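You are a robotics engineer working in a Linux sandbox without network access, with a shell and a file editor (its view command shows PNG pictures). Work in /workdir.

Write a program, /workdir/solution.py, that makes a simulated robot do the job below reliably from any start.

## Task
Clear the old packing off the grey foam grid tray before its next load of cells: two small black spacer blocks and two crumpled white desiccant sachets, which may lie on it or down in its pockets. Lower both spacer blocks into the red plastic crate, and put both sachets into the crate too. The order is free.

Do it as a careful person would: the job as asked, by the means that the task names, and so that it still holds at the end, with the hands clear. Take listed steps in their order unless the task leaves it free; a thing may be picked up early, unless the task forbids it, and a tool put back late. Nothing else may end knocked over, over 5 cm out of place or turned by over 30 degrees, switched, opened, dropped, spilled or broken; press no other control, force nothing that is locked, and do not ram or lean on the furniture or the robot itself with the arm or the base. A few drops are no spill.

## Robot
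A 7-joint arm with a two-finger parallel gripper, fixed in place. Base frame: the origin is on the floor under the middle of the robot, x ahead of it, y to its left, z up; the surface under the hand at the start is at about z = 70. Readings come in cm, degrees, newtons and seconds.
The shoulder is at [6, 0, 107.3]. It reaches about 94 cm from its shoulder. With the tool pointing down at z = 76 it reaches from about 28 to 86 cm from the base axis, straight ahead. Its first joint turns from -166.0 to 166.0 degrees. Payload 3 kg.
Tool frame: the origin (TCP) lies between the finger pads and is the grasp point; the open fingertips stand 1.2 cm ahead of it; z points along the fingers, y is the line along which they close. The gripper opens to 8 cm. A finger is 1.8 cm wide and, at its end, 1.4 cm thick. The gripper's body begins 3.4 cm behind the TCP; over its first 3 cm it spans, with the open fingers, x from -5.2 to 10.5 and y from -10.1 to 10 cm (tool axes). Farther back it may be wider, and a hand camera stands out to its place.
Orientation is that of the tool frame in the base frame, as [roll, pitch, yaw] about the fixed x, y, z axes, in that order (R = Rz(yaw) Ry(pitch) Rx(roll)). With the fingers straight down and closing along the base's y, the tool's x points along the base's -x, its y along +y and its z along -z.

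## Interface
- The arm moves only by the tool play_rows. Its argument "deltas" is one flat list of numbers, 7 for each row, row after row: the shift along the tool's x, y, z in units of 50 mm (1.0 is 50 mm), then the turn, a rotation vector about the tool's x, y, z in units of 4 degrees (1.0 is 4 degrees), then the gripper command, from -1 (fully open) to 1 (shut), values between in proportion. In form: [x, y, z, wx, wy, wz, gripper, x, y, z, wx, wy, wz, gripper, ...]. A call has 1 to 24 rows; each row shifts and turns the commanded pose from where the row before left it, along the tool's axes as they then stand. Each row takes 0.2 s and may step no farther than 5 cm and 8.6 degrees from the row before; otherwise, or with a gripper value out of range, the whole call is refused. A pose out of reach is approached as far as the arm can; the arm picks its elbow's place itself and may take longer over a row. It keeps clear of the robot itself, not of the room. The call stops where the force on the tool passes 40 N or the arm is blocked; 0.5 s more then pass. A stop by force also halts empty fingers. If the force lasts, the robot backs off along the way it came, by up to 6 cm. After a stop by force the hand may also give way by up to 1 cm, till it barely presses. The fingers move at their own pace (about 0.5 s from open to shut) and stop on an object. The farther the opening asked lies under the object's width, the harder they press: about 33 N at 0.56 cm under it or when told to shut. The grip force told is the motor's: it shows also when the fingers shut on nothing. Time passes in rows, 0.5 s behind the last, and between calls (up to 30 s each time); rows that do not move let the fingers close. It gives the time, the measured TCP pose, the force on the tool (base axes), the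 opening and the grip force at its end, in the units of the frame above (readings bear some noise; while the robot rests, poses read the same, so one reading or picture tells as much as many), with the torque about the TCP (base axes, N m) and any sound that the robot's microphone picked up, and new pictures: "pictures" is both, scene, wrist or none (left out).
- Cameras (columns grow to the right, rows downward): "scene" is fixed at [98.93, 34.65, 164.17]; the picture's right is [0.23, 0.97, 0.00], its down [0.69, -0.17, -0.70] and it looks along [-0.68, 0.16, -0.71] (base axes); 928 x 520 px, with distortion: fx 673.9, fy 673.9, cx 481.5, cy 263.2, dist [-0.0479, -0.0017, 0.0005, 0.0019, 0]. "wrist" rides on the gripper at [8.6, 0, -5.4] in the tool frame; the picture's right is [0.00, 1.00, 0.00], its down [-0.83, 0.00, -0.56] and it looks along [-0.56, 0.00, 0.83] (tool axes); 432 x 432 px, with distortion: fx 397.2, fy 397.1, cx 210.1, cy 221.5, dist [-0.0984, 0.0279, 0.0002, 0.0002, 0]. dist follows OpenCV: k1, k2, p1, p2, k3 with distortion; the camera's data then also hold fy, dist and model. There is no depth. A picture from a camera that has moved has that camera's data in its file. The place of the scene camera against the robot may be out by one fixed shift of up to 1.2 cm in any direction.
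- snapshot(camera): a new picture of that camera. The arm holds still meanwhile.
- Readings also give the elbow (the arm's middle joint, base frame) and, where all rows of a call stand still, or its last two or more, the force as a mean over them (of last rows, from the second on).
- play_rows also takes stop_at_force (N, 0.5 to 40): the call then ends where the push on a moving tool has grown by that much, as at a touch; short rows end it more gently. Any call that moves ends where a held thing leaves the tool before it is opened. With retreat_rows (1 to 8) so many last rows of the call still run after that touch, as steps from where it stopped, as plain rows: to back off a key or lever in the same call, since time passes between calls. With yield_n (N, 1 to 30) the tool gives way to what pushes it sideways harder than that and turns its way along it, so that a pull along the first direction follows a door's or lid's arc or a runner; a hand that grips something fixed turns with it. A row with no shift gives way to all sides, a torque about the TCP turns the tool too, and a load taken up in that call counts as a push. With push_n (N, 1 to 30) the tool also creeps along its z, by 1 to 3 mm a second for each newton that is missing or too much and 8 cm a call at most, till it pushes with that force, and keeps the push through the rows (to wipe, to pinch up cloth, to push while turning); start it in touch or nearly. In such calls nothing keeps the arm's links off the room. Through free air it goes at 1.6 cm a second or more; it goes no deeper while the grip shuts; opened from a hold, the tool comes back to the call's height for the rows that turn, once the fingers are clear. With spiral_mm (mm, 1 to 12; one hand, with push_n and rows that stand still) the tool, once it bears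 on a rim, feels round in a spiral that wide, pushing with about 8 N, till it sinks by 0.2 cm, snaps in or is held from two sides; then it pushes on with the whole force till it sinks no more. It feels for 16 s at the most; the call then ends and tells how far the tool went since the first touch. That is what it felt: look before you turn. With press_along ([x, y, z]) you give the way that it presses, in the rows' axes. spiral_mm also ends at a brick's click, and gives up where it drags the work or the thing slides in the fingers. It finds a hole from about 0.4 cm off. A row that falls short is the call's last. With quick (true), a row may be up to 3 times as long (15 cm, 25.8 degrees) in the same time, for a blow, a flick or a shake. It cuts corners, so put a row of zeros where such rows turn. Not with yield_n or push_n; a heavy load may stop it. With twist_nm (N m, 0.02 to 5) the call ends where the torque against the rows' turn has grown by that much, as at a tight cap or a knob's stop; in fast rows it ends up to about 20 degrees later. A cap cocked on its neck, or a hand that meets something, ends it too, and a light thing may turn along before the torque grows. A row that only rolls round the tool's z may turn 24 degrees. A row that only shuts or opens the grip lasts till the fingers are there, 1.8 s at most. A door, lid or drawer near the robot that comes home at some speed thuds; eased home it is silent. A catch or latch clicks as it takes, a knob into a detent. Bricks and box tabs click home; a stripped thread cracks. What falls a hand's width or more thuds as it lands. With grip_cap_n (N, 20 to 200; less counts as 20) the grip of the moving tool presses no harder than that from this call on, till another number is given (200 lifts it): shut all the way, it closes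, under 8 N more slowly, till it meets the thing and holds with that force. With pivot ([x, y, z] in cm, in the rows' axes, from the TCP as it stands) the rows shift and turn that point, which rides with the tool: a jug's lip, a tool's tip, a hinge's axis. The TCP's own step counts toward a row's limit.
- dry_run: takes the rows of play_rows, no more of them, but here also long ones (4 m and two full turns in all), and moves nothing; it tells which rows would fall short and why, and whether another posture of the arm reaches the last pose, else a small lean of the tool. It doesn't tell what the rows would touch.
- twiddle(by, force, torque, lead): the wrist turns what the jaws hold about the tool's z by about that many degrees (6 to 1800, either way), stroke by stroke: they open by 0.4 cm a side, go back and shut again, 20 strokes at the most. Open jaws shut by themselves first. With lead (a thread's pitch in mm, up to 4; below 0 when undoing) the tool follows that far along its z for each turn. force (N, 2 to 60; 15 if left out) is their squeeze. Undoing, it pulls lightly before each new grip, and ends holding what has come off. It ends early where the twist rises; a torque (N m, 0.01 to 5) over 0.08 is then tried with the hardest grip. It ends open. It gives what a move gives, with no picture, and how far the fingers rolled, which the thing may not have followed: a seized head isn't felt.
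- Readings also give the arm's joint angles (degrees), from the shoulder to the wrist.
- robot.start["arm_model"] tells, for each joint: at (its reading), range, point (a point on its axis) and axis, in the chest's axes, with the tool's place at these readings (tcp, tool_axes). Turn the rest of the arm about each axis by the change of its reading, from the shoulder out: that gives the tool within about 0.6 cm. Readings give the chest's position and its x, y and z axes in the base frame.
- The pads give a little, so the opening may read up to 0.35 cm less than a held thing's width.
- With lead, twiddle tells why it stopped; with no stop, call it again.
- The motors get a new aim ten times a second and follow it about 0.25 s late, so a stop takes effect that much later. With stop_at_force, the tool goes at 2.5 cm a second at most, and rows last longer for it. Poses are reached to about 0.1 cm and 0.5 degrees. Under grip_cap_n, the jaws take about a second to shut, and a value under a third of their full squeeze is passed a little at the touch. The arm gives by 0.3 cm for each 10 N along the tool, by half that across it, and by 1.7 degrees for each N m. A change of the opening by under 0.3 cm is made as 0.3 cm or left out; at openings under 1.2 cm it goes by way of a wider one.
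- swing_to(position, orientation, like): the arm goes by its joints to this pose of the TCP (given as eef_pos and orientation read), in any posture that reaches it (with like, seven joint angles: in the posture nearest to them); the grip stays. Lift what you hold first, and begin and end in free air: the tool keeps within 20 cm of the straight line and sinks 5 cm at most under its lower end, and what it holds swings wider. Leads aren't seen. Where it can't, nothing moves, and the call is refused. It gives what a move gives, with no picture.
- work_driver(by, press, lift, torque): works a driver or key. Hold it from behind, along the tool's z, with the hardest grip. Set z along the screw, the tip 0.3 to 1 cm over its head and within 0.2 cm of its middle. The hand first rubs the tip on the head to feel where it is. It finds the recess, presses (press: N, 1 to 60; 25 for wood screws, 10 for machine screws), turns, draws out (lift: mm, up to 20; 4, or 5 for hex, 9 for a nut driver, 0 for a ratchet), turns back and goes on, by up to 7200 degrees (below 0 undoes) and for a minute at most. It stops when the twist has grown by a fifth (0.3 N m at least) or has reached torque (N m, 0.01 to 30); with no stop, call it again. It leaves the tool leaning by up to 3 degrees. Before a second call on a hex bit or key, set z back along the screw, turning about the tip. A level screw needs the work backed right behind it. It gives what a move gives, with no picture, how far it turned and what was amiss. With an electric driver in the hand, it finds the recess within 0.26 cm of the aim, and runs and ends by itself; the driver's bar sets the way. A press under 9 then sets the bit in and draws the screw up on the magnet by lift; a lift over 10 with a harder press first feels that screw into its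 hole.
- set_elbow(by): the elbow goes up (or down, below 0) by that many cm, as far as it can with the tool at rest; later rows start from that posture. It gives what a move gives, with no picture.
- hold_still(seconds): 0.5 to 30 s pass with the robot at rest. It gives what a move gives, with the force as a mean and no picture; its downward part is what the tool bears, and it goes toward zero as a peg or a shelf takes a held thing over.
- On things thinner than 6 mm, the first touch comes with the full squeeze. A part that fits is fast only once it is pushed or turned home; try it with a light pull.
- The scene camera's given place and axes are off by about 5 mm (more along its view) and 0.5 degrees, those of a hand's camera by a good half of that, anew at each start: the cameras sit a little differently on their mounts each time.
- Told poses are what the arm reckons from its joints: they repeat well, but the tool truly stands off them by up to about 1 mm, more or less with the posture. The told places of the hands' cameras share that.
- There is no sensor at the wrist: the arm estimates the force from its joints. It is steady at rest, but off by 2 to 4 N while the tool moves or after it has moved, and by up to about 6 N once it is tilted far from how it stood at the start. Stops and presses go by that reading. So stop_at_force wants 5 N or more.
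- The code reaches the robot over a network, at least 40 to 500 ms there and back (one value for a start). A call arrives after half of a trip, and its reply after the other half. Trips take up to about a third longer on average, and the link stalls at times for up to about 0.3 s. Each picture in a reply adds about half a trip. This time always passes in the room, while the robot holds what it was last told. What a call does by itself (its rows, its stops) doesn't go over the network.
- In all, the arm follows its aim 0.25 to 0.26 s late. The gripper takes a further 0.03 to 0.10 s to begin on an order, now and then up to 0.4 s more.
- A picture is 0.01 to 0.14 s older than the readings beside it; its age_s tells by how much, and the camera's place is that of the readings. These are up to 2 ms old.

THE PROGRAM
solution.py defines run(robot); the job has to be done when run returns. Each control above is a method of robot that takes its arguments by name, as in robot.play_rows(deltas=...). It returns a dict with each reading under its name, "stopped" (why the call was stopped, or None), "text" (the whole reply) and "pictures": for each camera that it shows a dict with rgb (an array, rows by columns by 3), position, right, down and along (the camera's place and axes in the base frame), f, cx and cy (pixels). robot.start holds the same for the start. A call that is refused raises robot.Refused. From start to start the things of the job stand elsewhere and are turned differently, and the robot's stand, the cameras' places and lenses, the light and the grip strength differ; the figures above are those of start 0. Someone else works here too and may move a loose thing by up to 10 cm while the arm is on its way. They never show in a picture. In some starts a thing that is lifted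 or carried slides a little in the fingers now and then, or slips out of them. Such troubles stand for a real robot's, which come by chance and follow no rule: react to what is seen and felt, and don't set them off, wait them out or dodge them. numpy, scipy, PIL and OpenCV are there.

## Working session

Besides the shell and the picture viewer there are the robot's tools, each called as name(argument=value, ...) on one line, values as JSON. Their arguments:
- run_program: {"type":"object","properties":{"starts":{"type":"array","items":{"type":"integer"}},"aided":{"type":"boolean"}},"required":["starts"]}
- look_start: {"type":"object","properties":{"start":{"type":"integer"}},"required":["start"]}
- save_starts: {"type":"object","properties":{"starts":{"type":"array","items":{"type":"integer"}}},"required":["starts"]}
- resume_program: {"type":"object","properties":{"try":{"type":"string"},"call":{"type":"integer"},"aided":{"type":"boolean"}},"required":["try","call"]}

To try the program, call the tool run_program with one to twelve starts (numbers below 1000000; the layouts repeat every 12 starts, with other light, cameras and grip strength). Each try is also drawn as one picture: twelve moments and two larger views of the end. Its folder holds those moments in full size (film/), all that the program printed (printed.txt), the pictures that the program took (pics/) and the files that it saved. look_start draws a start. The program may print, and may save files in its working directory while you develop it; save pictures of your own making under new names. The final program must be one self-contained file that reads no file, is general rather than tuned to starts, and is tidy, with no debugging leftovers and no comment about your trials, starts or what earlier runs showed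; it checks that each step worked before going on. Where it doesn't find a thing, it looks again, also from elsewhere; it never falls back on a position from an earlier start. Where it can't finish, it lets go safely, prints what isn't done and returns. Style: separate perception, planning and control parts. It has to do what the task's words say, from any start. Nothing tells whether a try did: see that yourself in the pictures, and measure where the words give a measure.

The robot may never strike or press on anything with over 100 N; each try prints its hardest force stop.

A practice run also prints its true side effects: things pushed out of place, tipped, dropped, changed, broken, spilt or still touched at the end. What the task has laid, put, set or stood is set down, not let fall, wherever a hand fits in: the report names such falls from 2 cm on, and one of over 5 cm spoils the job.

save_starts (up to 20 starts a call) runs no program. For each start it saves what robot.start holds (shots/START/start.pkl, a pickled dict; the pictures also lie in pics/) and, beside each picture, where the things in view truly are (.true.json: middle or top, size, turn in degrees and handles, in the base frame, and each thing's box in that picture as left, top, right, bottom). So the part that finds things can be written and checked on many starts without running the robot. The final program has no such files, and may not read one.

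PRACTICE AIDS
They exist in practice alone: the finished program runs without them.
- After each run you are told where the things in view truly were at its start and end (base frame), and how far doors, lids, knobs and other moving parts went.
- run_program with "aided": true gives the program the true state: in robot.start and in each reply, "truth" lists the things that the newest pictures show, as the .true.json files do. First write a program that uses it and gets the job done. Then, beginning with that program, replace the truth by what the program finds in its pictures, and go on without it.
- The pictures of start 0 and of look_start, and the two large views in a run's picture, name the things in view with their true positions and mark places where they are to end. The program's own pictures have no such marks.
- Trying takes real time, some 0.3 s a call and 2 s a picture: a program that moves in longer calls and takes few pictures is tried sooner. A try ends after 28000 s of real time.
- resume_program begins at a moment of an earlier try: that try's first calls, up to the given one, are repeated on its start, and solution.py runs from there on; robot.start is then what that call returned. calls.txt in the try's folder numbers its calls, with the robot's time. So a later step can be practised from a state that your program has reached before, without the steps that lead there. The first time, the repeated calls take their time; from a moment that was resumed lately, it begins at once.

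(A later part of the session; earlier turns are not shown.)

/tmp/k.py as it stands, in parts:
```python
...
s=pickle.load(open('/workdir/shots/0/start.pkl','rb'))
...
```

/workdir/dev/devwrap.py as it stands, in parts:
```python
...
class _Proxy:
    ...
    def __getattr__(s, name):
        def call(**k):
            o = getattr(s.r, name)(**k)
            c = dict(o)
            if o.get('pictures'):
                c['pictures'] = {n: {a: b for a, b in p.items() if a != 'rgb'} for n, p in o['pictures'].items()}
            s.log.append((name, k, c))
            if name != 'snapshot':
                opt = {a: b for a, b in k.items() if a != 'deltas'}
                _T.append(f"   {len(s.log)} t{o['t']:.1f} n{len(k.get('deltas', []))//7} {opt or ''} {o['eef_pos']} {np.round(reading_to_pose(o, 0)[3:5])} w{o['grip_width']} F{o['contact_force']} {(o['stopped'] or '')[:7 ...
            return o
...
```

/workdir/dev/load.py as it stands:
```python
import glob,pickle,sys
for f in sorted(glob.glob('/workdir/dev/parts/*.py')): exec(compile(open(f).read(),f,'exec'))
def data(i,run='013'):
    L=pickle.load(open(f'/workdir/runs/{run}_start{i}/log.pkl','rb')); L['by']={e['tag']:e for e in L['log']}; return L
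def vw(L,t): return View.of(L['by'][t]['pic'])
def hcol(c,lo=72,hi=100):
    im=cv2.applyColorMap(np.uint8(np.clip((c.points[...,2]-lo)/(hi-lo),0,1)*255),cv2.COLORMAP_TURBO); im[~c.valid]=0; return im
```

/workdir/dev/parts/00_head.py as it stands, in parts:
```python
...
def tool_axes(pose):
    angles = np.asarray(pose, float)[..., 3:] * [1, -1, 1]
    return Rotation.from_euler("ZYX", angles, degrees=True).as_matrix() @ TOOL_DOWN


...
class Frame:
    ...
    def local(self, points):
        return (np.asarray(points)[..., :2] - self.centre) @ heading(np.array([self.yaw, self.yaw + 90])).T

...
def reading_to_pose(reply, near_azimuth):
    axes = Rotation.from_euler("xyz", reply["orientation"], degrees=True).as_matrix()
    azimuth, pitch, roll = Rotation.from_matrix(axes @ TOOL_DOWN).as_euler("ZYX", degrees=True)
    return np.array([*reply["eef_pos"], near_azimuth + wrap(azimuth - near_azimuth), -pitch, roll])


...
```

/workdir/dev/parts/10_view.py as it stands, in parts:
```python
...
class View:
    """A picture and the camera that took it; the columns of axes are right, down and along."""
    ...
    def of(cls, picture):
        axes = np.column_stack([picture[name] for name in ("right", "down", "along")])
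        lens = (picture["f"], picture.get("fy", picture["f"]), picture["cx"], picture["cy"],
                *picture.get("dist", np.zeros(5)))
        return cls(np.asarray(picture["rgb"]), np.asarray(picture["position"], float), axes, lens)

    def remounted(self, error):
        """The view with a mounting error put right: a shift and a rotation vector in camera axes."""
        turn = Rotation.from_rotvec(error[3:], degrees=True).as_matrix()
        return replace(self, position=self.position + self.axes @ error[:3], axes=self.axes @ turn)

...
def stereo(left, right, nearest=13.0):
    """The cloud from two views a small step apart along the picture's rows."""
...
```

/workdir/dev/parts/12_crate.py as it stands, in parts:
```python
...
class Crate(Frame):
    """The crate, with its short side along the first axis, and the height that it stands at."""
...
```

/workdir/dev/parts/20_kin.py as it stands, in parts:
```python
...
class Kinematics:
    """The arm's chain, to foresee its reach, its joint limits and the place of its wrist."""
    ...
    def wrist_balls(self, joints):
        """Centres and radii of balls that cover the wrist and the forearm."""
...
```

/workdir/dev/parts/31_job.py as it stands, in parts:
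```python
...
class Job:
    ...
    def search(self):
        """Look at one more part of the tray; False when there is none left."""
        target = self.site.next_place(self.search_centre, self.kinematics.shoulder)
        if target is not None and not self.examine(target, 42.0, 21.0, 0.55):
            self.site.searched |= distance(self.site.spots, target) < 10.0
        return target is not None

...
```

```bash
cd /workdir; grep -v '^   ' runs/014_start4/trace.txt | cut -c1-230 | head -50; echo; awk '/pick_up\(Sachet/{f=1} f' runs/014_start4/trace.txt | cut -c1-170 | head -62
```

```text
< take_in = None [Sachet([35.7 26.9],164,top 85.8),Block([22.4 50.1],44,(3.5, 7.0, 2.7),74.6,0.78)] clutter 0
> calibrate_camera(.,[31.7 37.9 80. ])
< calibrate_camera = None [ 0.23  0.09  0.45 -0.08 -0.33 -0.01] top 79.99
> measure_crate([.,.])
< measure_crate = None [51.2 64.3] 44.9
< take_in = None [Sachet([35.8 27.1],166,top 85.5),Block([22.6 50.2],44,(3.5, 7.0, 2.7),74.3,0.78)] clutter 0
> search()
< take_in = None [Sachet([36.6 27.2],119,top 85.6),Block([52.1 20.8],45,(3.5, 7.0, 2.7),74.3,0.78),Block([22.6 50.2],44,(3.5, 7.0, 2.7),74.3,0.78)] clutter 0
< search = True 
> search()
< take_in = None [Sachet([ 8.6 55.1],124,top 86.6),Block([22.6 50.2],45,(3.5, 7.0, 2.7),74.3,0.76),Sachet([36.6 27.2],119,top 85.6),Block([52.1 20.8],45,(3.5, 7.0, 2.7),74.3,0.78)] clutter 0
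< search = True 
> pick_up(Block([22.6 50.2],45,(3.5, 7.0, 2.7),74.3,0.76))
< take_in = None [Block([22.6 50.2],45,(3.5, 7.0, 2.7),74.3,0.82),Sachet([ 8.6 55.1],124,top 86.6),Sachet([36.6 27.2],119,top 85.6),Block([52.1 20.8],45,(3.5, 7.0, 2.7),74.3,0.78)] clutter 0
< grasp = Plan([ 23.4  51.1  76.6 225.    0.    0. ],8.0,z 92.2) 
< still_shown = True 
> set_down()
< set_down = Plan([ 51.1  54.6  83.5 224.9   0.    0. ],8.0,z 101.1) 
> crate_has_moved()
< crate_has_moved = False 
> arrived_in_crate(block,[51.1 54.6])
< take_in = None [Block([50.1 53.8],45,(3.5, 7.0, 2.7),81.2,0.76),Sachet([ 8.6 55.1],124,top 86.6),Sachet([36.6 27.2],119,top 85.6),Block([52.1 20.8],45,(3.5, 7.0, 2.7),74.3,0.78)] clutter 2
< arrived_in_crate = True 
> pick_up(Block([52.1 20.8],45,(3.5, 7.0, 2.7),74.3,0.78))
< take_in = None [Block([51.9 20.7],45,(3.5, 7.0, 2.7),74.3,0.76),Block([50.1 53.8],45,(3.5, 7.0, 2.7),81.2,0.76),Sachet([ 8.6 55.1],124,top 86.6),Sachet([36.6 27.2],119,top 85.6)] clutter 2
< grasp = Plan([ 51.9  20.7  76.6 225.    0.    0. ],8.0,z 92.0) 
< still_shown = True 
> set_down()
< set_down = Plan([ 41.5  64.3  83.6 224.9   0.    0. ],8.0,z 101.2) 
> crate_has_moved()
< crate_has_moved = False 
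> arrived_in_crate(block,[41.5 64.3])
< take_in = None [Block([50.1 53.8],46,(3.5, 7.0, 2.7),81.2,0.80),Block([41.4 64.4],45,(3.5, 7.0, 2.7),81.2,0.72),Sachet([ 8.6 55.1],124,top 86.6),Sachet([36.6 27.2],119,top 85.6)] clutter 7
< arrived_in_crate = True 
> pick_up(Sachet([36.6 27.2],119,top 85.6))
< take_in = None [Sachet([36.6 26.9],124,top 85.7),Block([50.1 53.8],46,(3.5, 7.0, 2.7),81.2,0.80),Block([41.4 64.4],45,(3.5, 7.0, 2.7),81.2,0.72),Sachet([ 8.6 55.1],124,top 86.6)] clutter 7
< grasp = Plan([ 36.7  26.9  81.3 123.9   0.    0. ],8.0,z 100.7) 
< print_match = 0.80 
> set_down()
< set_down = Plan([ 58.9  55.2  88.9 -45.1   0.    0. ],8.0,z 106.5) 
> crate_has_moved()
< crate_has_moved = False 
> arrived_in_crate(sachet,[58.9 55.2])
< take_in = None [Block([41.4 64.5],45,(3.5, 7.0, 2.7),81.2,0.80),Block([50.  53.9],46,(3.5, 7.0, 2.7),81.2,0.70),Sachet([ 8.6 55.1],124,top 86.6)] clutter 7
< take_in = None [Block([41.4 64.6],44,(3.5, 7.0, 2.7),81.2,0.78),Block([50.  53.9],46,(3.5, 7.0, 2.7),81.2,0.73),Sachet([ 8.6 55.1],124,top 86.6)] clutter 7
< arrived_in_crate = False 
> search()
< take_in = None [Sachet([59.5 54.7],148,top 88.7),Block([50.2 53.9],46,(3.5, 7.0, 2.7),81.2,0.77),Block([41.4 64.6],44,(3.5, 7.0, 2.7),81.2,0.78),Sachet([ 8.6 55.1],124,top 86.6)] clutter 5
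< search = True 
> search()

> pick_up(Sachet([36.6 27.2],119,top 85.6))
   65 t153.1 n19  [37.41, 29.29, 100.73] [135. -25.] w7.97 F[1.6, 2.6, -1.0] 
   67 t154.7 n2  [34.52, 26.37, 100.65] [135. -25.] w7.97 F[1.2, 3.0, 0.3] 
< take_in = None [Sachet([36.6 26.9],124,top 85.7),Block([50.1 53.8],46,(3.5, 7.0, 2.7),81.2,0.80),Block([41.4 64.4],45,(3.5, 7.0, 2.7),81.2,0.72),Sachet([ 8.6 55.1],124,
< grasp = Plan([ 36.7  26.9  81.3 123.9   0.    0. ],8.0,z 100.7) 
   69 t158.8 n8  [36.68, 27.01, 89.45] [124.   0.] w7.97 F[-0.3, 0.9, 1.2] 
   70 t159.8 n1  [36.81, 26.93, 87.82] [124.  -0.] w7.97 F[0.8, 1.2, -0.4] 
< print_match = 0.80 
   72 t164.1 n14 {'stop_at_force': 12} [36.77, 26.99, 81.67] [124.   0.] w7.97 F[-0.9, 1.0, 2.9] stopped in row 14: the force on the tool changed by as much as was ask
   73 t168.2 n12  [36.82, 27.01, 81.83] [124.   0.] w4.85 F[0.2, 2.8, 4.4] 
> set_down()
< set_down = Plan([ 58.9  55.2  88.9 -45.1   0.    0. ],8.0,z 106.5) 
   74 t174.2 n24  [45.68, 37.43, 106.16] [60. -0.] w4.85 F[1.2, 0.3, -0.1] 
   75 t179.7 n24  [57.87, 53.94, 106.02] [-37.   0.] w4.85 F[-1.2, 1.9, -0.5] 
   76 t181.1 n3  [58.82, 55.4, 105.99] [-45.   0.] w4.85 F[1.4, 1.5, 0.0] 
> crate_has_moved()
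< crate_has_moved = False 
   78 t184.5 n11  [58.88, 55.31, 90.34] [-46.  -0.] w4.85 F[0.9, 2.3, 1.1] 
   79 t190.1 n24 {'stop_at_force': 6} [58.87, 55.32, 85.57] [-45.  -0.] w4.85 F[1.0, 2.4, 0.0] 
   80 t191.7 n15 {'stop_at_force': 6} [58.89, 55.31, 85.39] [-45.   0.] w4.85 F[0.3, 2.5, 0.4] stopped in row 4: the force on the tool changed by as much as was aske
   81 t193.7 n5  [58.89, 55.29, 85.39] [-45.   0.] w6.53 F[1.5, 2.0, 1.3] 
   82 t195.6 n6  [58.82, 55.23, 99.95] [-45.  -0.] w6.53 F[0.7, -0.1, -0.9] 
   83 t197.2 n3  [58.83, 55.24, 99.97] [-45.  -0.] w7.99 F[1.0, -0.2, -0.3] 
> arrived_in_crate(sachet,[58.9 55.2])
   84 t200.4 n12  [51.8, 58.02, 112.07] [-75. -29.] w7.99 F[-0.4, 0.5, 0.5] 
   86 t202.0 n2  [57.09, 59.43, 112.05] [-75. -29.] w7.99 F[0.6, 0.9, 0.4] 
< take_in = None [Block([41.4 64.5],45,(3.5, 7.0, 2.7),81.2,0.80),Block([50.  53.9],46,(3.5, 7.0, 2.7),81.2,0.70),Sachet([ 8.6 55.1],124,top 86.6)] clutter 7
   88 t207.5 n7  [48.84, 62.31, 112.14] [-75. -29.] w7.99 F[1.2, 1.0, 0.7] 
   90 t209.1 n2  [54.13, 63.74, 112.13] [-75. -29.] w7.99 F[0.0, 1.4, 0.1] 
< take_in = None [Block([41.4 64.6],44,(3.5, 7.0, 2.7),81.2,0.78),Block([50.  53.9],46,(3.5, 7.0, 2.7),81.2,0.73),Sachet([ 8.6 55.1],124,top 86.6)] clutter 7
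< arrived_in_crate = False 
> search()
   92 t216.1 n13  [48.81, 36.85, 112.77] [-75. -25.] w7.99 F[0.3, 0.5, 0.8] 
   94 t217.7 n2  [54.38, 38.37, 112.86] [-75. -25.] w7.99 F[0.2, -0.7, -0.4] 
< take_in = None [Sachet([59.5 54.7],148,top 88.7),Block([50.2 53.9],46,(3.5, 7.0, 2.7),81.2,0.77),Block([41.4 64.6],44,(3.5, 7.0, 2.7),81.2,0.78),Sachet([ 8.6 55.1],124,
< search = True 
> search()
   96 t224.1 n7  [65.53, 42.06, 112.9] [-75. -29.] w7.99 F[-0.6, -0.3, -0.1] 
   98 t225.8 n2  [71.01, 43.49, 112.93] [-75. -29.] w7.99 F[-0.6, 0.5, 0.0] 
< take_in = None [Sachet([58.9 55.5],149,top 88.7),Block([50.1 53.9],46,(3.5, 7.0, 2.7),81.2,0.76),Block([41.4 64.6],44,(3.5, 7.0, 2.7),81.2,0.78),Sachet([ 8.6 55.1],124,
< search = True 
> search()
   100 t233.7 n18  [28.76, 52.12, 112.72] [-60. -24.] w7.99 F[0.4, 0.5, 0.5] 
   102 t236.1 n2  [33.67, 54.95, 112.77] [-60. -24.] w7.99 F[0.7, 0.1, 1.0] 
< take_in = None [Block([41.5 64.4],45,(3.5, 7.0, 2.7),81.2,0.80),Sachet([58.9 55.5],149,top 88.7),Block([50.1 53.9],46,(3.5, 7.0, 2.7),81.2,0.76),Sachet([ 8.6 55.1],124,
< search = True 
> search()
   104 t245.1 n19  [73.17, 21.74, 112.84] [-90. -25.] w7.99 F[-1.1, -0.3, 0.3] 
   106 t246.8 n2  [78.9, 21.73, 112.78] [-90. -25.] w7.99 F[0.7, 0.5, -0.9] 
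< take_in = None [Block([41.5 64.4],45,(3.5, 7.0, 2.7),81.2,0.80),Sachet([58.9 55.5],149,top 88.7),Block([50.1 53.9],46,(3.5, 7.0, 2.7),81.2,0.76),Sachet([ 8.6 55.1],124,
< search = True 
> search()
   108 t255.4 n24  [22.27, 72.4, 112.74] [-47. -29.] w7.99 F[0.4, 1.0, 0.8] 
   109 t256.8 n3  [18.7, 73.09, 112.73] [-45. -29.] w7.99 F[-0.2, -0.1, 1.2] 
   111 t258.6 n2  [22.7, 77.13, 112.67] [-45. -29.] w7.99 F[-0.1, 1.2, 0.6] 
< take_in = None [Block([41.5 64.4],45,(3.5, 7.0, 2.7),81.2,0.80),Sachet([58.9 55.5],149,top 88.7),Block([50.1 53.9],46,(3.5, 7.0, 2.7),81.2,0.76),Sachet([ 8.6 55.1],124,
< search = True 
> search()
   113 t265.6 n14  [-6.29, 65.56, 112.91] [-15. -24.] w7.99 F[-1.0, 1.5, -0.3] 
   115 t267.2 n2  [-4.82, 71.04, 112.95] [-15. -24.] w7.99 F[0.1, 1.9, 1.3] 
< take_in = None [Sachet([ 7.7 57.6],162,top 87.1),Block([41.5 64.4],45,(3.5, 7.0, 2.7),81.2,0.80),Sachet([58.9 55.5],149,top 88.7),Block([50.1 53.9],46,(3.5, 7.0, 2.7),8
< search = True 
```

View /workdir/runs/014_start4/film.png

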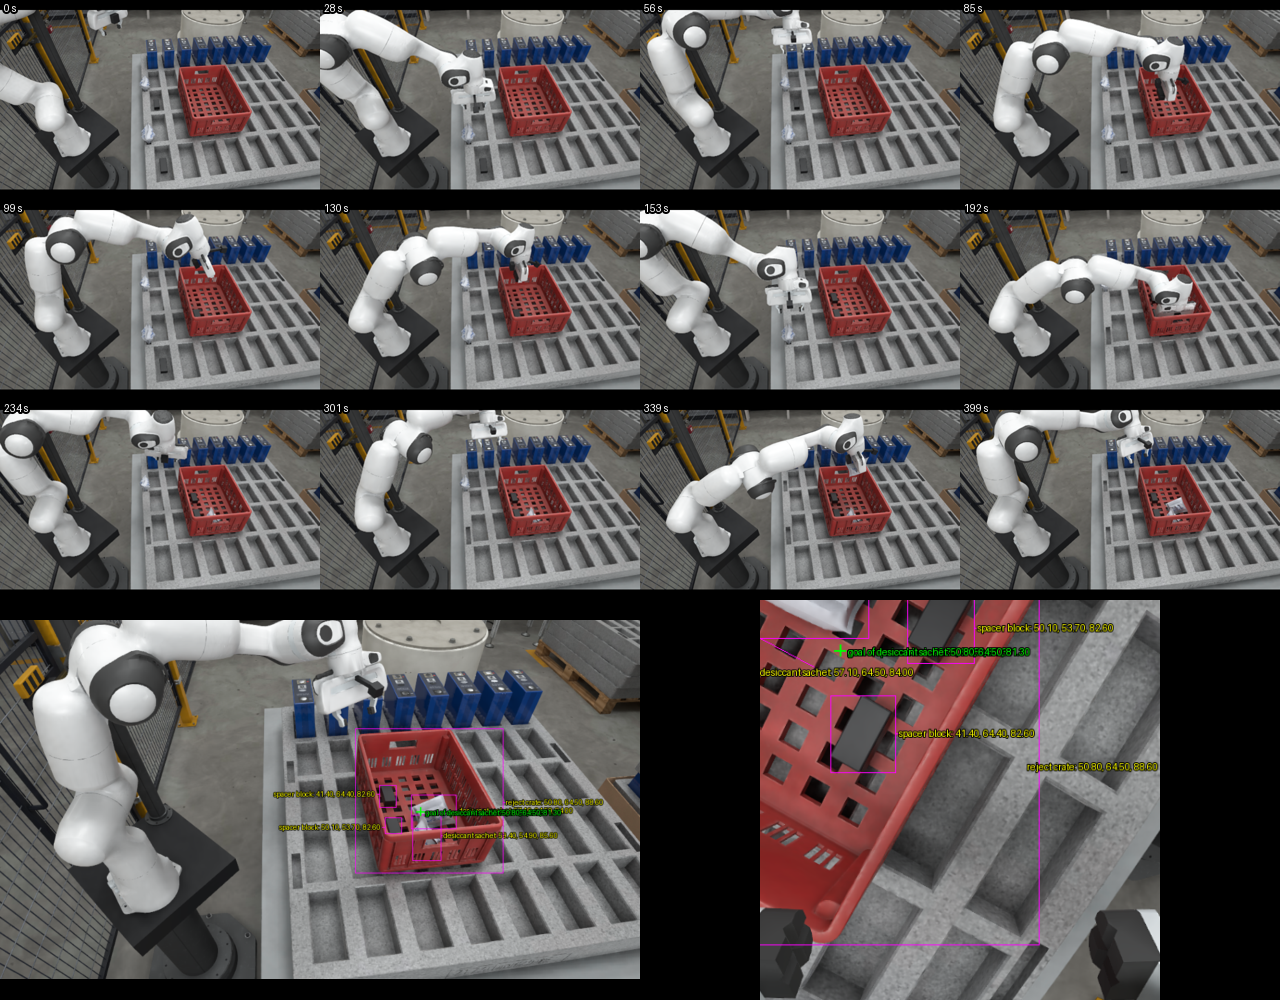

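```bash
cd /workdir; awk '/pick_up\(Sachet/{f=1} f' runs/014_start9/trace.txt | grep -v take_in | cut -c1-140; cat > dev/rl.py <<'E'
exec(open('/workdir/dev/load.py').read())
np.set_printoptions(precision=1,suppress=True,linewidth=200)
import re
class Log:
    def __init__(s,run):
        s.dir=f'/workdir/runs/{run}'; d=pickle.load(open(s.dir+'/log.pkl','rb')); s.start,s.log=d['start'],d['log']
        m=re.search(r'calibrate_camera = None \[(.*?)\] top ([\d.]+)',open(s.dir+'/trace.txt').read())
        s.err=np.array(m.group(1).split(),float) if m else np.zeros(6); s.top=float(m.group(2)) if m else 80
    def pic(s,n):
        name,p=next(iter(s.log[n-1][2]['pictures'].items())); p=dict(p); p['rgb']=cv2.imread(f'{s.dir}/pics/{n:03d}_{name}.png')[...,::-1].copy(); return p
    def view(s,n): return View.of(s.pic(n)).remounted(s.err)
    def truth(s,n):
        T=s.log[n-1][2].get('truth'); return T['things'] if isinstance(T,dict) else T
def sheet(ims,n=4,f=1.0):
    ims=list(ims)
    while len(ims)%n: ims.append(np.zeros_like(ims[0]))
    cv2.imwrite('/workdir/dev/sheet.png',cv2.resize(np.vstack([np.hstack(ims[i:i+n]) for i in range(0,len(ims),n)]),None,fx=f,fy=f,interpolation=cv2.INTER_AREA))
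E
python - <<'E'
exec(open('/workdir/dev/rl.py').read())
L=Log('014_start4'); ims=[]
for a,b in((85,87),(89,91)):
    c=stereo(L.view(a),L.view(b)); ims+=[L.view(a).rgb[...,::-1],hcol(c,78,98)]
sheet(ims,4,.9)
for n,(name,k,o) in enumerate(L.log[:84]):
    if name!='snapshot' and n%6==0: print(n+1,np.array(o['eef_pos']),np.array(o['joint angles']))
E
```

```text
> pick_up(Sachet([37.9 32.3],128,top 86.7))
   63 t144.9 n19  [38.66, 34.47, 101.85] [136. -24.] w7.96 F[-0.2, -0.2, 0.4] 
   65 t146.4 n2  [35.76, 31.56, 101.85] [136. -24.] w7.96 F[1.7, 0.7, -0.9] 
< grasp = Plan([ 38.3  32.4  81.1 132.    0.    0. ],8.0,z 101.8) 
   67 t150.5 n7  [38.28, 32.45, 89.11] [132.   0.] w7.96 F[1.0, 0.4, 0.1] 
   68 t151.6 n1  [38.24, 32.44, 87.63] [132.   0.] w7.96 F[0.5, 0.0, 0.5] 
< print_match = 0.79 
   70 t155.2 n13 {'stop_at_force': 12} [38.31, 32.54, 81.35] [132.   0.] w7.96 F[0.3, 0.9, 5.9] 
   71 t158.4 n12  [38.4, 32.56, 81.6] [132.   1.] w4.57 F[0.0, -0.6, 13.9] 
> set_down()
< set_down = Plan([ 56.7  64.4  89.7 225.  -16.    0. ],8.0,z 107.1) 
   72 t164.3 n24  [56.39, 64.74, 106.15] [-135.  -16.] w4.56 F[1.4, -0.4, 1.7] 
   73 t165.2 n1  [56.4, 64.71, 106.12] [-135.  -16.] w4.56 F[1.2, -0.7, 1.5] 
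> crate_has_moved()
< crate_has_moved = False 
   75 t168.2 n10  [56.72, 64.32, 91.17] [-135.  -16.] w4.56 F[0.8, -0.1, 1.5] 
   76 t173.6 n24 {'stop_at_force': 6} [56.78, 64.41, 87.15] [-135.  -16.] w4.56 F[0.8, 0.7, 1.8] stopped in row 23: the force on the tool ch
   77 t176.3 n5  [56.79, 64.4, 87.04] [-135.  -16.] w6.08 F[1.1, -0.5, 3.3] 
   78 t179.0 n6  [56.72, 64.4, 100.06] [-135.  -16.] w6.06 F[0.9, -0.8, 1.2] 
   79 t180.5 n3  [56.8, 64.43, 100.07] [-135.  -16.] w7.96 F[2.0, 0.9, 1.5] 
> arrived_in_crate(sachet,[56.7 64.4])
   80 t182.9 n8  [52.46, 66.57, 112.11] [-135.  -29.] w7.96 F[0.2, 0.3, 1.9] 
   82 t185.1 n2  [56.28, 62.79, 112.12] [-135.  -29.] w7.96 F[0.4, 0.2, 3.1] 
< arrived_in_crate = True 
> pick_up(Sachet([10.  60.5],128,top 86.1))
   84 t194.4 n21  [7.93, 60.36, 101.16] [-76. -19.] w7.96 F[0.3, 2.0, -0.5] 
   86 t195.8 n2  [11.92, 61.33, 101.19] [-76. -19.] w7.96 F[0.8, -0.6, 1.0] 
< grasp = Plan([  9.7  61.   83.2 124.4   0.    0. ],8.0,z 101.2) 
   88 t203.0 n24  [9.93, 61.03, 90.87] [138.  -2.] w7.96 F[0.9, 0.3, -0.7] 
   89 t204.3 n3  [9.72, 60.97, 90.88] [124.  -0.] w7.96 F[1.7, -0.2, 0.9] 
   90 t205.2 n1  [9.71, 61.1, 89.73] [124.   0.] w7.96 F[2.3, 0.8, 1.0] 
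< print_match = 0.48 
   92 t209.1 n14 {'stop_at_force': 12} [9.77, 60.89, 83.14] [124.  -0.] w7.96 F[1.5, -0.2, -1.1] 
   93 t212.8 n12  [9.77, 60.9, 83.1] [124.  -0.] w4.21 F[1.1, -0.8, 1.4] 
> set_down()
< set_down = Plan([49.1 76.1 90.  45.  32.   0. ],8.0,z 107.4) 
   94 t218.4 n24  [48.9, 75.89, 107.77] [45. 32.] w4.22 F[0.1, -2.5, 3.3] 
   95 t219.3 n1  [48.96, 75.83, 107.68] [45. 32.] w4.22 F[-0.3, -3.0, 2.2] 
> crate_has_moved()
< crate_has_moved = False 
   97 t222.8 n11  [49.09, 76.07, 91.52] [45. 32.] w4.22 F[0.1, -0.6, 2.6] 
   98 t226.3 n24 {'stop_at_force': 6} [49.19, 76.17, 89.29] [45. 32.] w4.22 F[0.2, -1.4, 1.5] stopped in row 14: the arm was blocked; the co
   99 t228.4 n5  [49.2, 76.2, 89.31] [45. 32.] w5.74 F[0.5, -0.9, 2.5] 
   100 t230.1 n5  [49.21, 76.15, 100.03] [45. 32.] w5.74 F[1.8, -1.1, 1.3] 
   101 t231.7 n3  [49.21, 76.16, 100.01] [45. 32.] w8.0 F[1.8, -1.4, 1.1] 
> arrived_in_crate(sachet,[49.1 76.1])
   102 t234.8 n12  [42.17, 62.72, 108.65] [45.  1.] w8.0 F[0.8, 0.5, 0.6] 
   104 t236.3 n2  [38.35, 66.56, 108.54] [45.  1.] w8.0 F[0.3, -0.6, 0.7] 
< arrived_in_crate = True [ WARN:0@0.885] global loadsave.cpp:275 findDecoder imread_('/workdir/runs/014_start4/pics/089_wrist.png'): can't open/read file: check file path/integrity
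Traceback (most recent call last):
  File "<stdin>", line 4, in <module>
  File "<string>", line 11, in view
  File "<string>", line 10, in pic
TypeError: 'NoneType' object is not subscriptable
```

View /workdir/dev/sheet.png

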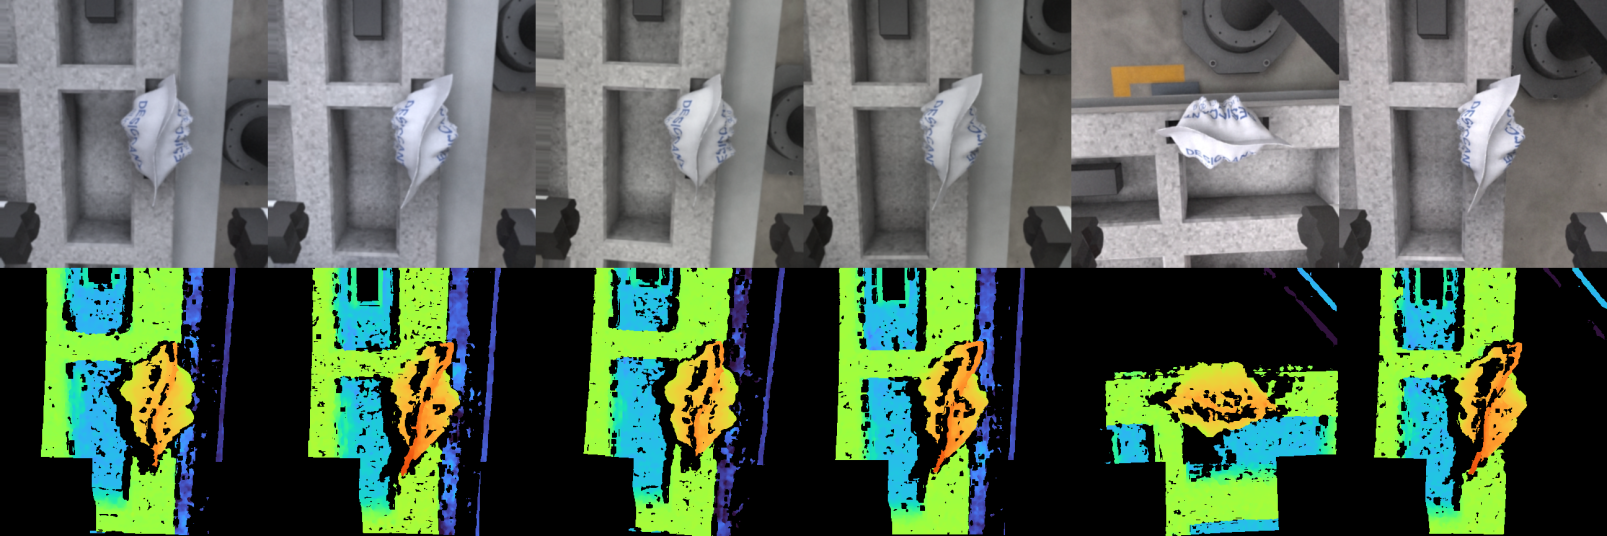

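```bash
cd /workdir; ls runs/014_start4/pics | wc -l; ls runs/014_start4/pics | tail -3
sed -i "s/c\['pictures'\] = {n: {a: b for a, b in p.items() if a != 'rgb'} for n, p in o\['pictures'\].items()}/c['pictures'] = {n: {a: (cv2.imencode('.png', np.ascontiguousarray(b))[1] if a == 'rgb' else b) for a, b in p.items()} for n, p in o['pictures'].items()}/" dev/devwrap.py
python - <<'E'
p='/workdir/dev/rl.py'; s=open(p).read()
s=s.replace("p['rgb']=cv2.imread(f'{s.dir}/pics/{n:03d}_{name}.png')[...,::-1].copy(); return p","p['rgb']=cv2.imdecode(p['rgb'],1) if 'rgb' in p else cv2.imread(f'{s.dir}/pics/{n:03d}_{name}.png')[...,::-1].copy(); return p")
open(p,'w').write(s)
exec(open('/workdir/dev/rl.py').read())
L=Log('014_start4'); ims=[]
c=stereo(L.view(85),L.view(87)); ims+=[L.view(85).rgb[...,::-1],hcol(c,78,98)]
L=Log('014_start9')
c=stereo(L.view(81),L.view(83)); ims+=[L.view(81).rgb[...,::-1],hcol(c,78,98)]
sheet(ims,4,.9)
K=Kinematics(L.start)
def reach(p):
    f=tool_axes(p)[...,2]; sp=p[:3]-20.7*f-K.shoulder; return np.hypot(sp@f,np.linalg.norm(np.cross(sp,f))-8.8)
print('planned',reach(np.array([56.7,64.4,107.1,225,-16,0])))
for n,(name,k,o) in enumerate(L.log):
    if name!='snapshot':
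        p=reading_to_pose(o,0)
        if reach(p)>68.5 or n%12==0: print(n+1,p,np.array(o['joint angles']),round(reach(p),2))
o=L.log[97][2]; C,R=K.wrist_balls(np.array(o['joint angles'])); cr=Crate(np.array([52.5,69.8]),45,80.1)
print(np.c_[cr.local(C),C[:,2],R],o['stopped'])
E
```

```text
136
202_wrist.png
204_wrist.json
204_wrist.png[ WARN:0@0.808] global loadsave.cpp:275 findDecoder imread_('/workdir/runs/014_start9/pics/081_wrist.png'): can't open/read file: check file path/integrity
Traceback (most recent call last):
  File "<stdin>", line 8, in <module>
  File "<string>", line 11, in view
  File "<string>", line 10, in pic
TypeError: 'NoneType' object is not subscriptable
```

View /workdir/dev/sheet.png

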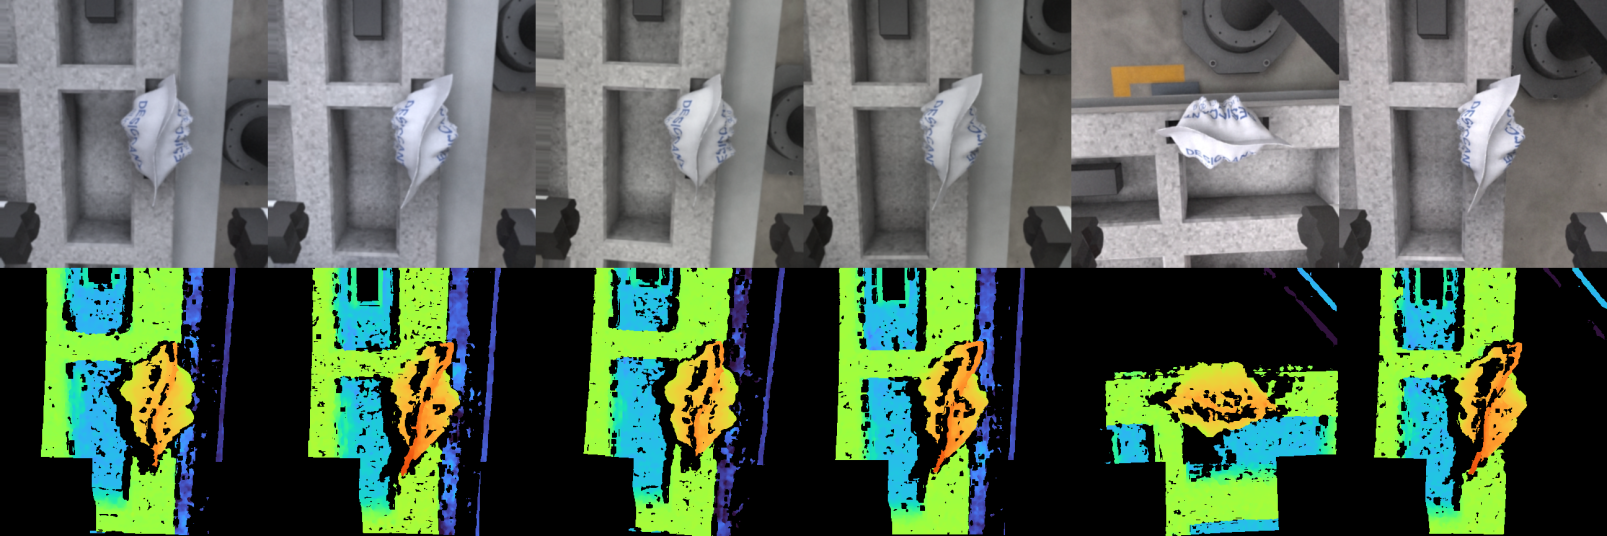

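```bash
cd /workdir; python - <<'E'
p='/workdir/dev/rl.py'; s=open(p).read()
s=s.replace("cv2.imread(f'{s.dir}/pics/{n:03d}_{name}.png')","cv2.imread(sorted(glob.glob(s.dir+'/pics/*.png'))[2+sum(e[0]=='snapshot' for e in s.log[:n-1])])")
open(p,'w').write(s)
exec(open('/workdir/dev/rl.py').read())
L=Log('014_start4'); ims=[]
c=stereo(L.view(85),L.view(87)); ims+=[L.view(85).rgb[...,::-1],hcol(c,78,98)]
L=Log('014_start9')
c=stereo(L.view(81),L.view(83)); ims+=[L.view(81).rgb[...,::-1],hcol(c,78,98)]
sheet(ims,4,.9)
K=Kinematics(L.start)
def reach(p):
    f=tool_axes(p)[...,2]; sp=p[:3]-20.7*f-K.shoulder; return np.hypot(sp@f,np.linalg.norm(np.cross(sp,f))-8.8)
print('planned',reach(np.array([56.7,64.4,107.1,225,-16,0])))
for n,(name,k,o) in enumerate(L.log):
    if name!='snapshot':
        p=reading_to_pose(o,0)
        if reach(p)>68.5 or n%12==0: print(n+1,p,np.array(o['joint angles']),round(reach(p),2))
o=L.log[97][2]; C,R=K.wrist_balls(np.array(o['joint angles'])); cr=Crate(np.array([52.5,69.8]),45,80.1)
print(np.c_[cr.local(C),C[:,2],R],o['stopped'])
E
```

```text
planned 70.01554852745595
1 [ 37.3  42.2 114.9  56.6 -24.4   0.3] [ 44.7  10.4  10.1  91.2  -2.2 102.9  -1.5] 60.95
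13 [  56.7   57.2  124.  -148.3  -19.5    0.1] [  47.9   32.1    3.3   53.6   -8.3   75.9 -160.5] 70.0
15 [  36.1   71.9  124.1 -148.2  -29.2   -0.2] [  68.    31.7    5.2   57.1  -22.4   69.4 -136.1] 69.36
25 [  22.    56.2   92.1 -135.3  -24.1    0. ] [  59.    14.    13.6  130.7  -46.1   19.4 -111.4] 43.03
34 [  52.7   60.2  101.1 -134.9    0.2    0.1] [  40.9   46.7   19.6   59.4  -14.6   76.3 -167. ] 69.02
37 [  52.5   60.3   83.5 -134.9   -0.2   -0.3] [  41.2   56.8   16.9   67.8  -16.4   57.4 -165.5] 67.34
39 [  52.6   60.3  100.  -135.4   -0.2   -0.3] [  40.3   46.5   19.9   61.5  -14.7   74.  -166.2] 68.64
49 [  53.7   26.2   82.2 -135.1    0.1    0.1] [  13.2   24.6   14.6  127.9  -12.9   28.9 -187.1] 45.86
53 [  44.1   69.5  101.2 -134.9   -4.1   -0.2] [  50.3   53.1   22.8   49.6  -19.8   76.2 -157.1] 70.46
55 [  44.2   69.5   85.2 -134.9   -4.     0.3] [  49.6   61.9   21.    57.6  -22.9   60.2 -154.7] 69.25
56 [  44.1   69.6   83.6 -135.3   -4.    -0.1] [  49.7   63.3   20.9   57.5  -23.    58.9 -154.3] 69.27
57 [  44.1   69.6   83.6 -135.3   -4.    -0.1] [  49.7   63.3   20.9   57.5  -23.    58.9 -154.3] 69.27
58 [  44.1   69.5   99.9 -135.3   -3.9   -0.1] [  49.7   53.7   23.7   50.8  -20.8   75.  -156.2] 70.32
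61 [  47.1   67.8  112.2 -135.3  -29.4    0.1] [  42.2   31.4   23.4   78.6  -27.2   45.8 -150.7] 64.5
72 [  56.4   64.7  106.2 -134.7  -15.7    0.9] [  45.5   47.9   13.5   53.2  -14.3   64.7 -167.5] 70.01
73 [  56.4   64.7  106.1 -134.8  -15.6    0.9] [  45.5   47.9   13.4   53.2  -14.3   64.8 -167.5] 70.02
78 [  56.7   64.4  100.1 -135.1  -15.9   -0.1] [  43.8   48.4   13.7   61.5  -14.6   55.7 -166.7] 68.66
79 [  56.8   64.4  100.1 -135.1  -15.9   -0.1] [  43.8   48.6   13.7   61.2  -14.6   55.8 -166.8] 68.73
94 [ 48.9  75.9 107.8  44.7  32.5   0.2] [66.9 50.9 -9.8 51.8 -2.5 46.5 19.2] 70.27
95 [ 49.   75.8 107.7  44.8  32.4   0.2] [66.9 51.  -9.8 51.7 -2.5 46.6 19.1] 70.25
97 [49.1 76.1 91.5 45.1 31.9 -0.3] [ 68.3  61.2 -12.   57.5  -0.5  31.6  20.6] 69.42
98 [49.2 76.2 89.3 45.  32.  -0.2] [ 68.   63.9 -11.8  56.   -0.6  30.4  21. ] 69.65
99 [49.2 76.2 89.3 45.  32.  -0.2] [ 67.9  64.  -11.8  55.8  -0.6  30.4  21. ] 69.68
100 [ 49.2  76.2 100.   45.   32.   -0.2] [ 67.8  55.2 -11.4  55.5  -1.1  39.2  19.5] 69.72
101 [ 49.2  76.2 100.   45.   32.   -0.2] [ 67.8  55.3 -11.4  55.5  -1.1  39.2  19.6] 69.73
104 [ 38.4  66.6 108.5  44.7   0.6  -0.1] [67.5 37.6 -5.4 62.   3.  80.  18.1] 68.6
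[[-15.8   3.8 102.5   5.2]
 [-17.2   8.  101.6   5. ]
 [-18.6  12.2 100.8   4.7]
 [-24.6  11.  104.1   4. ]
 [-29.6   6.9 108.1   5. ]
 [-35.3   1.8 112.7   6.5]] stopped in row 14: the arm was blocked; the commanded pose is now the measured one
```

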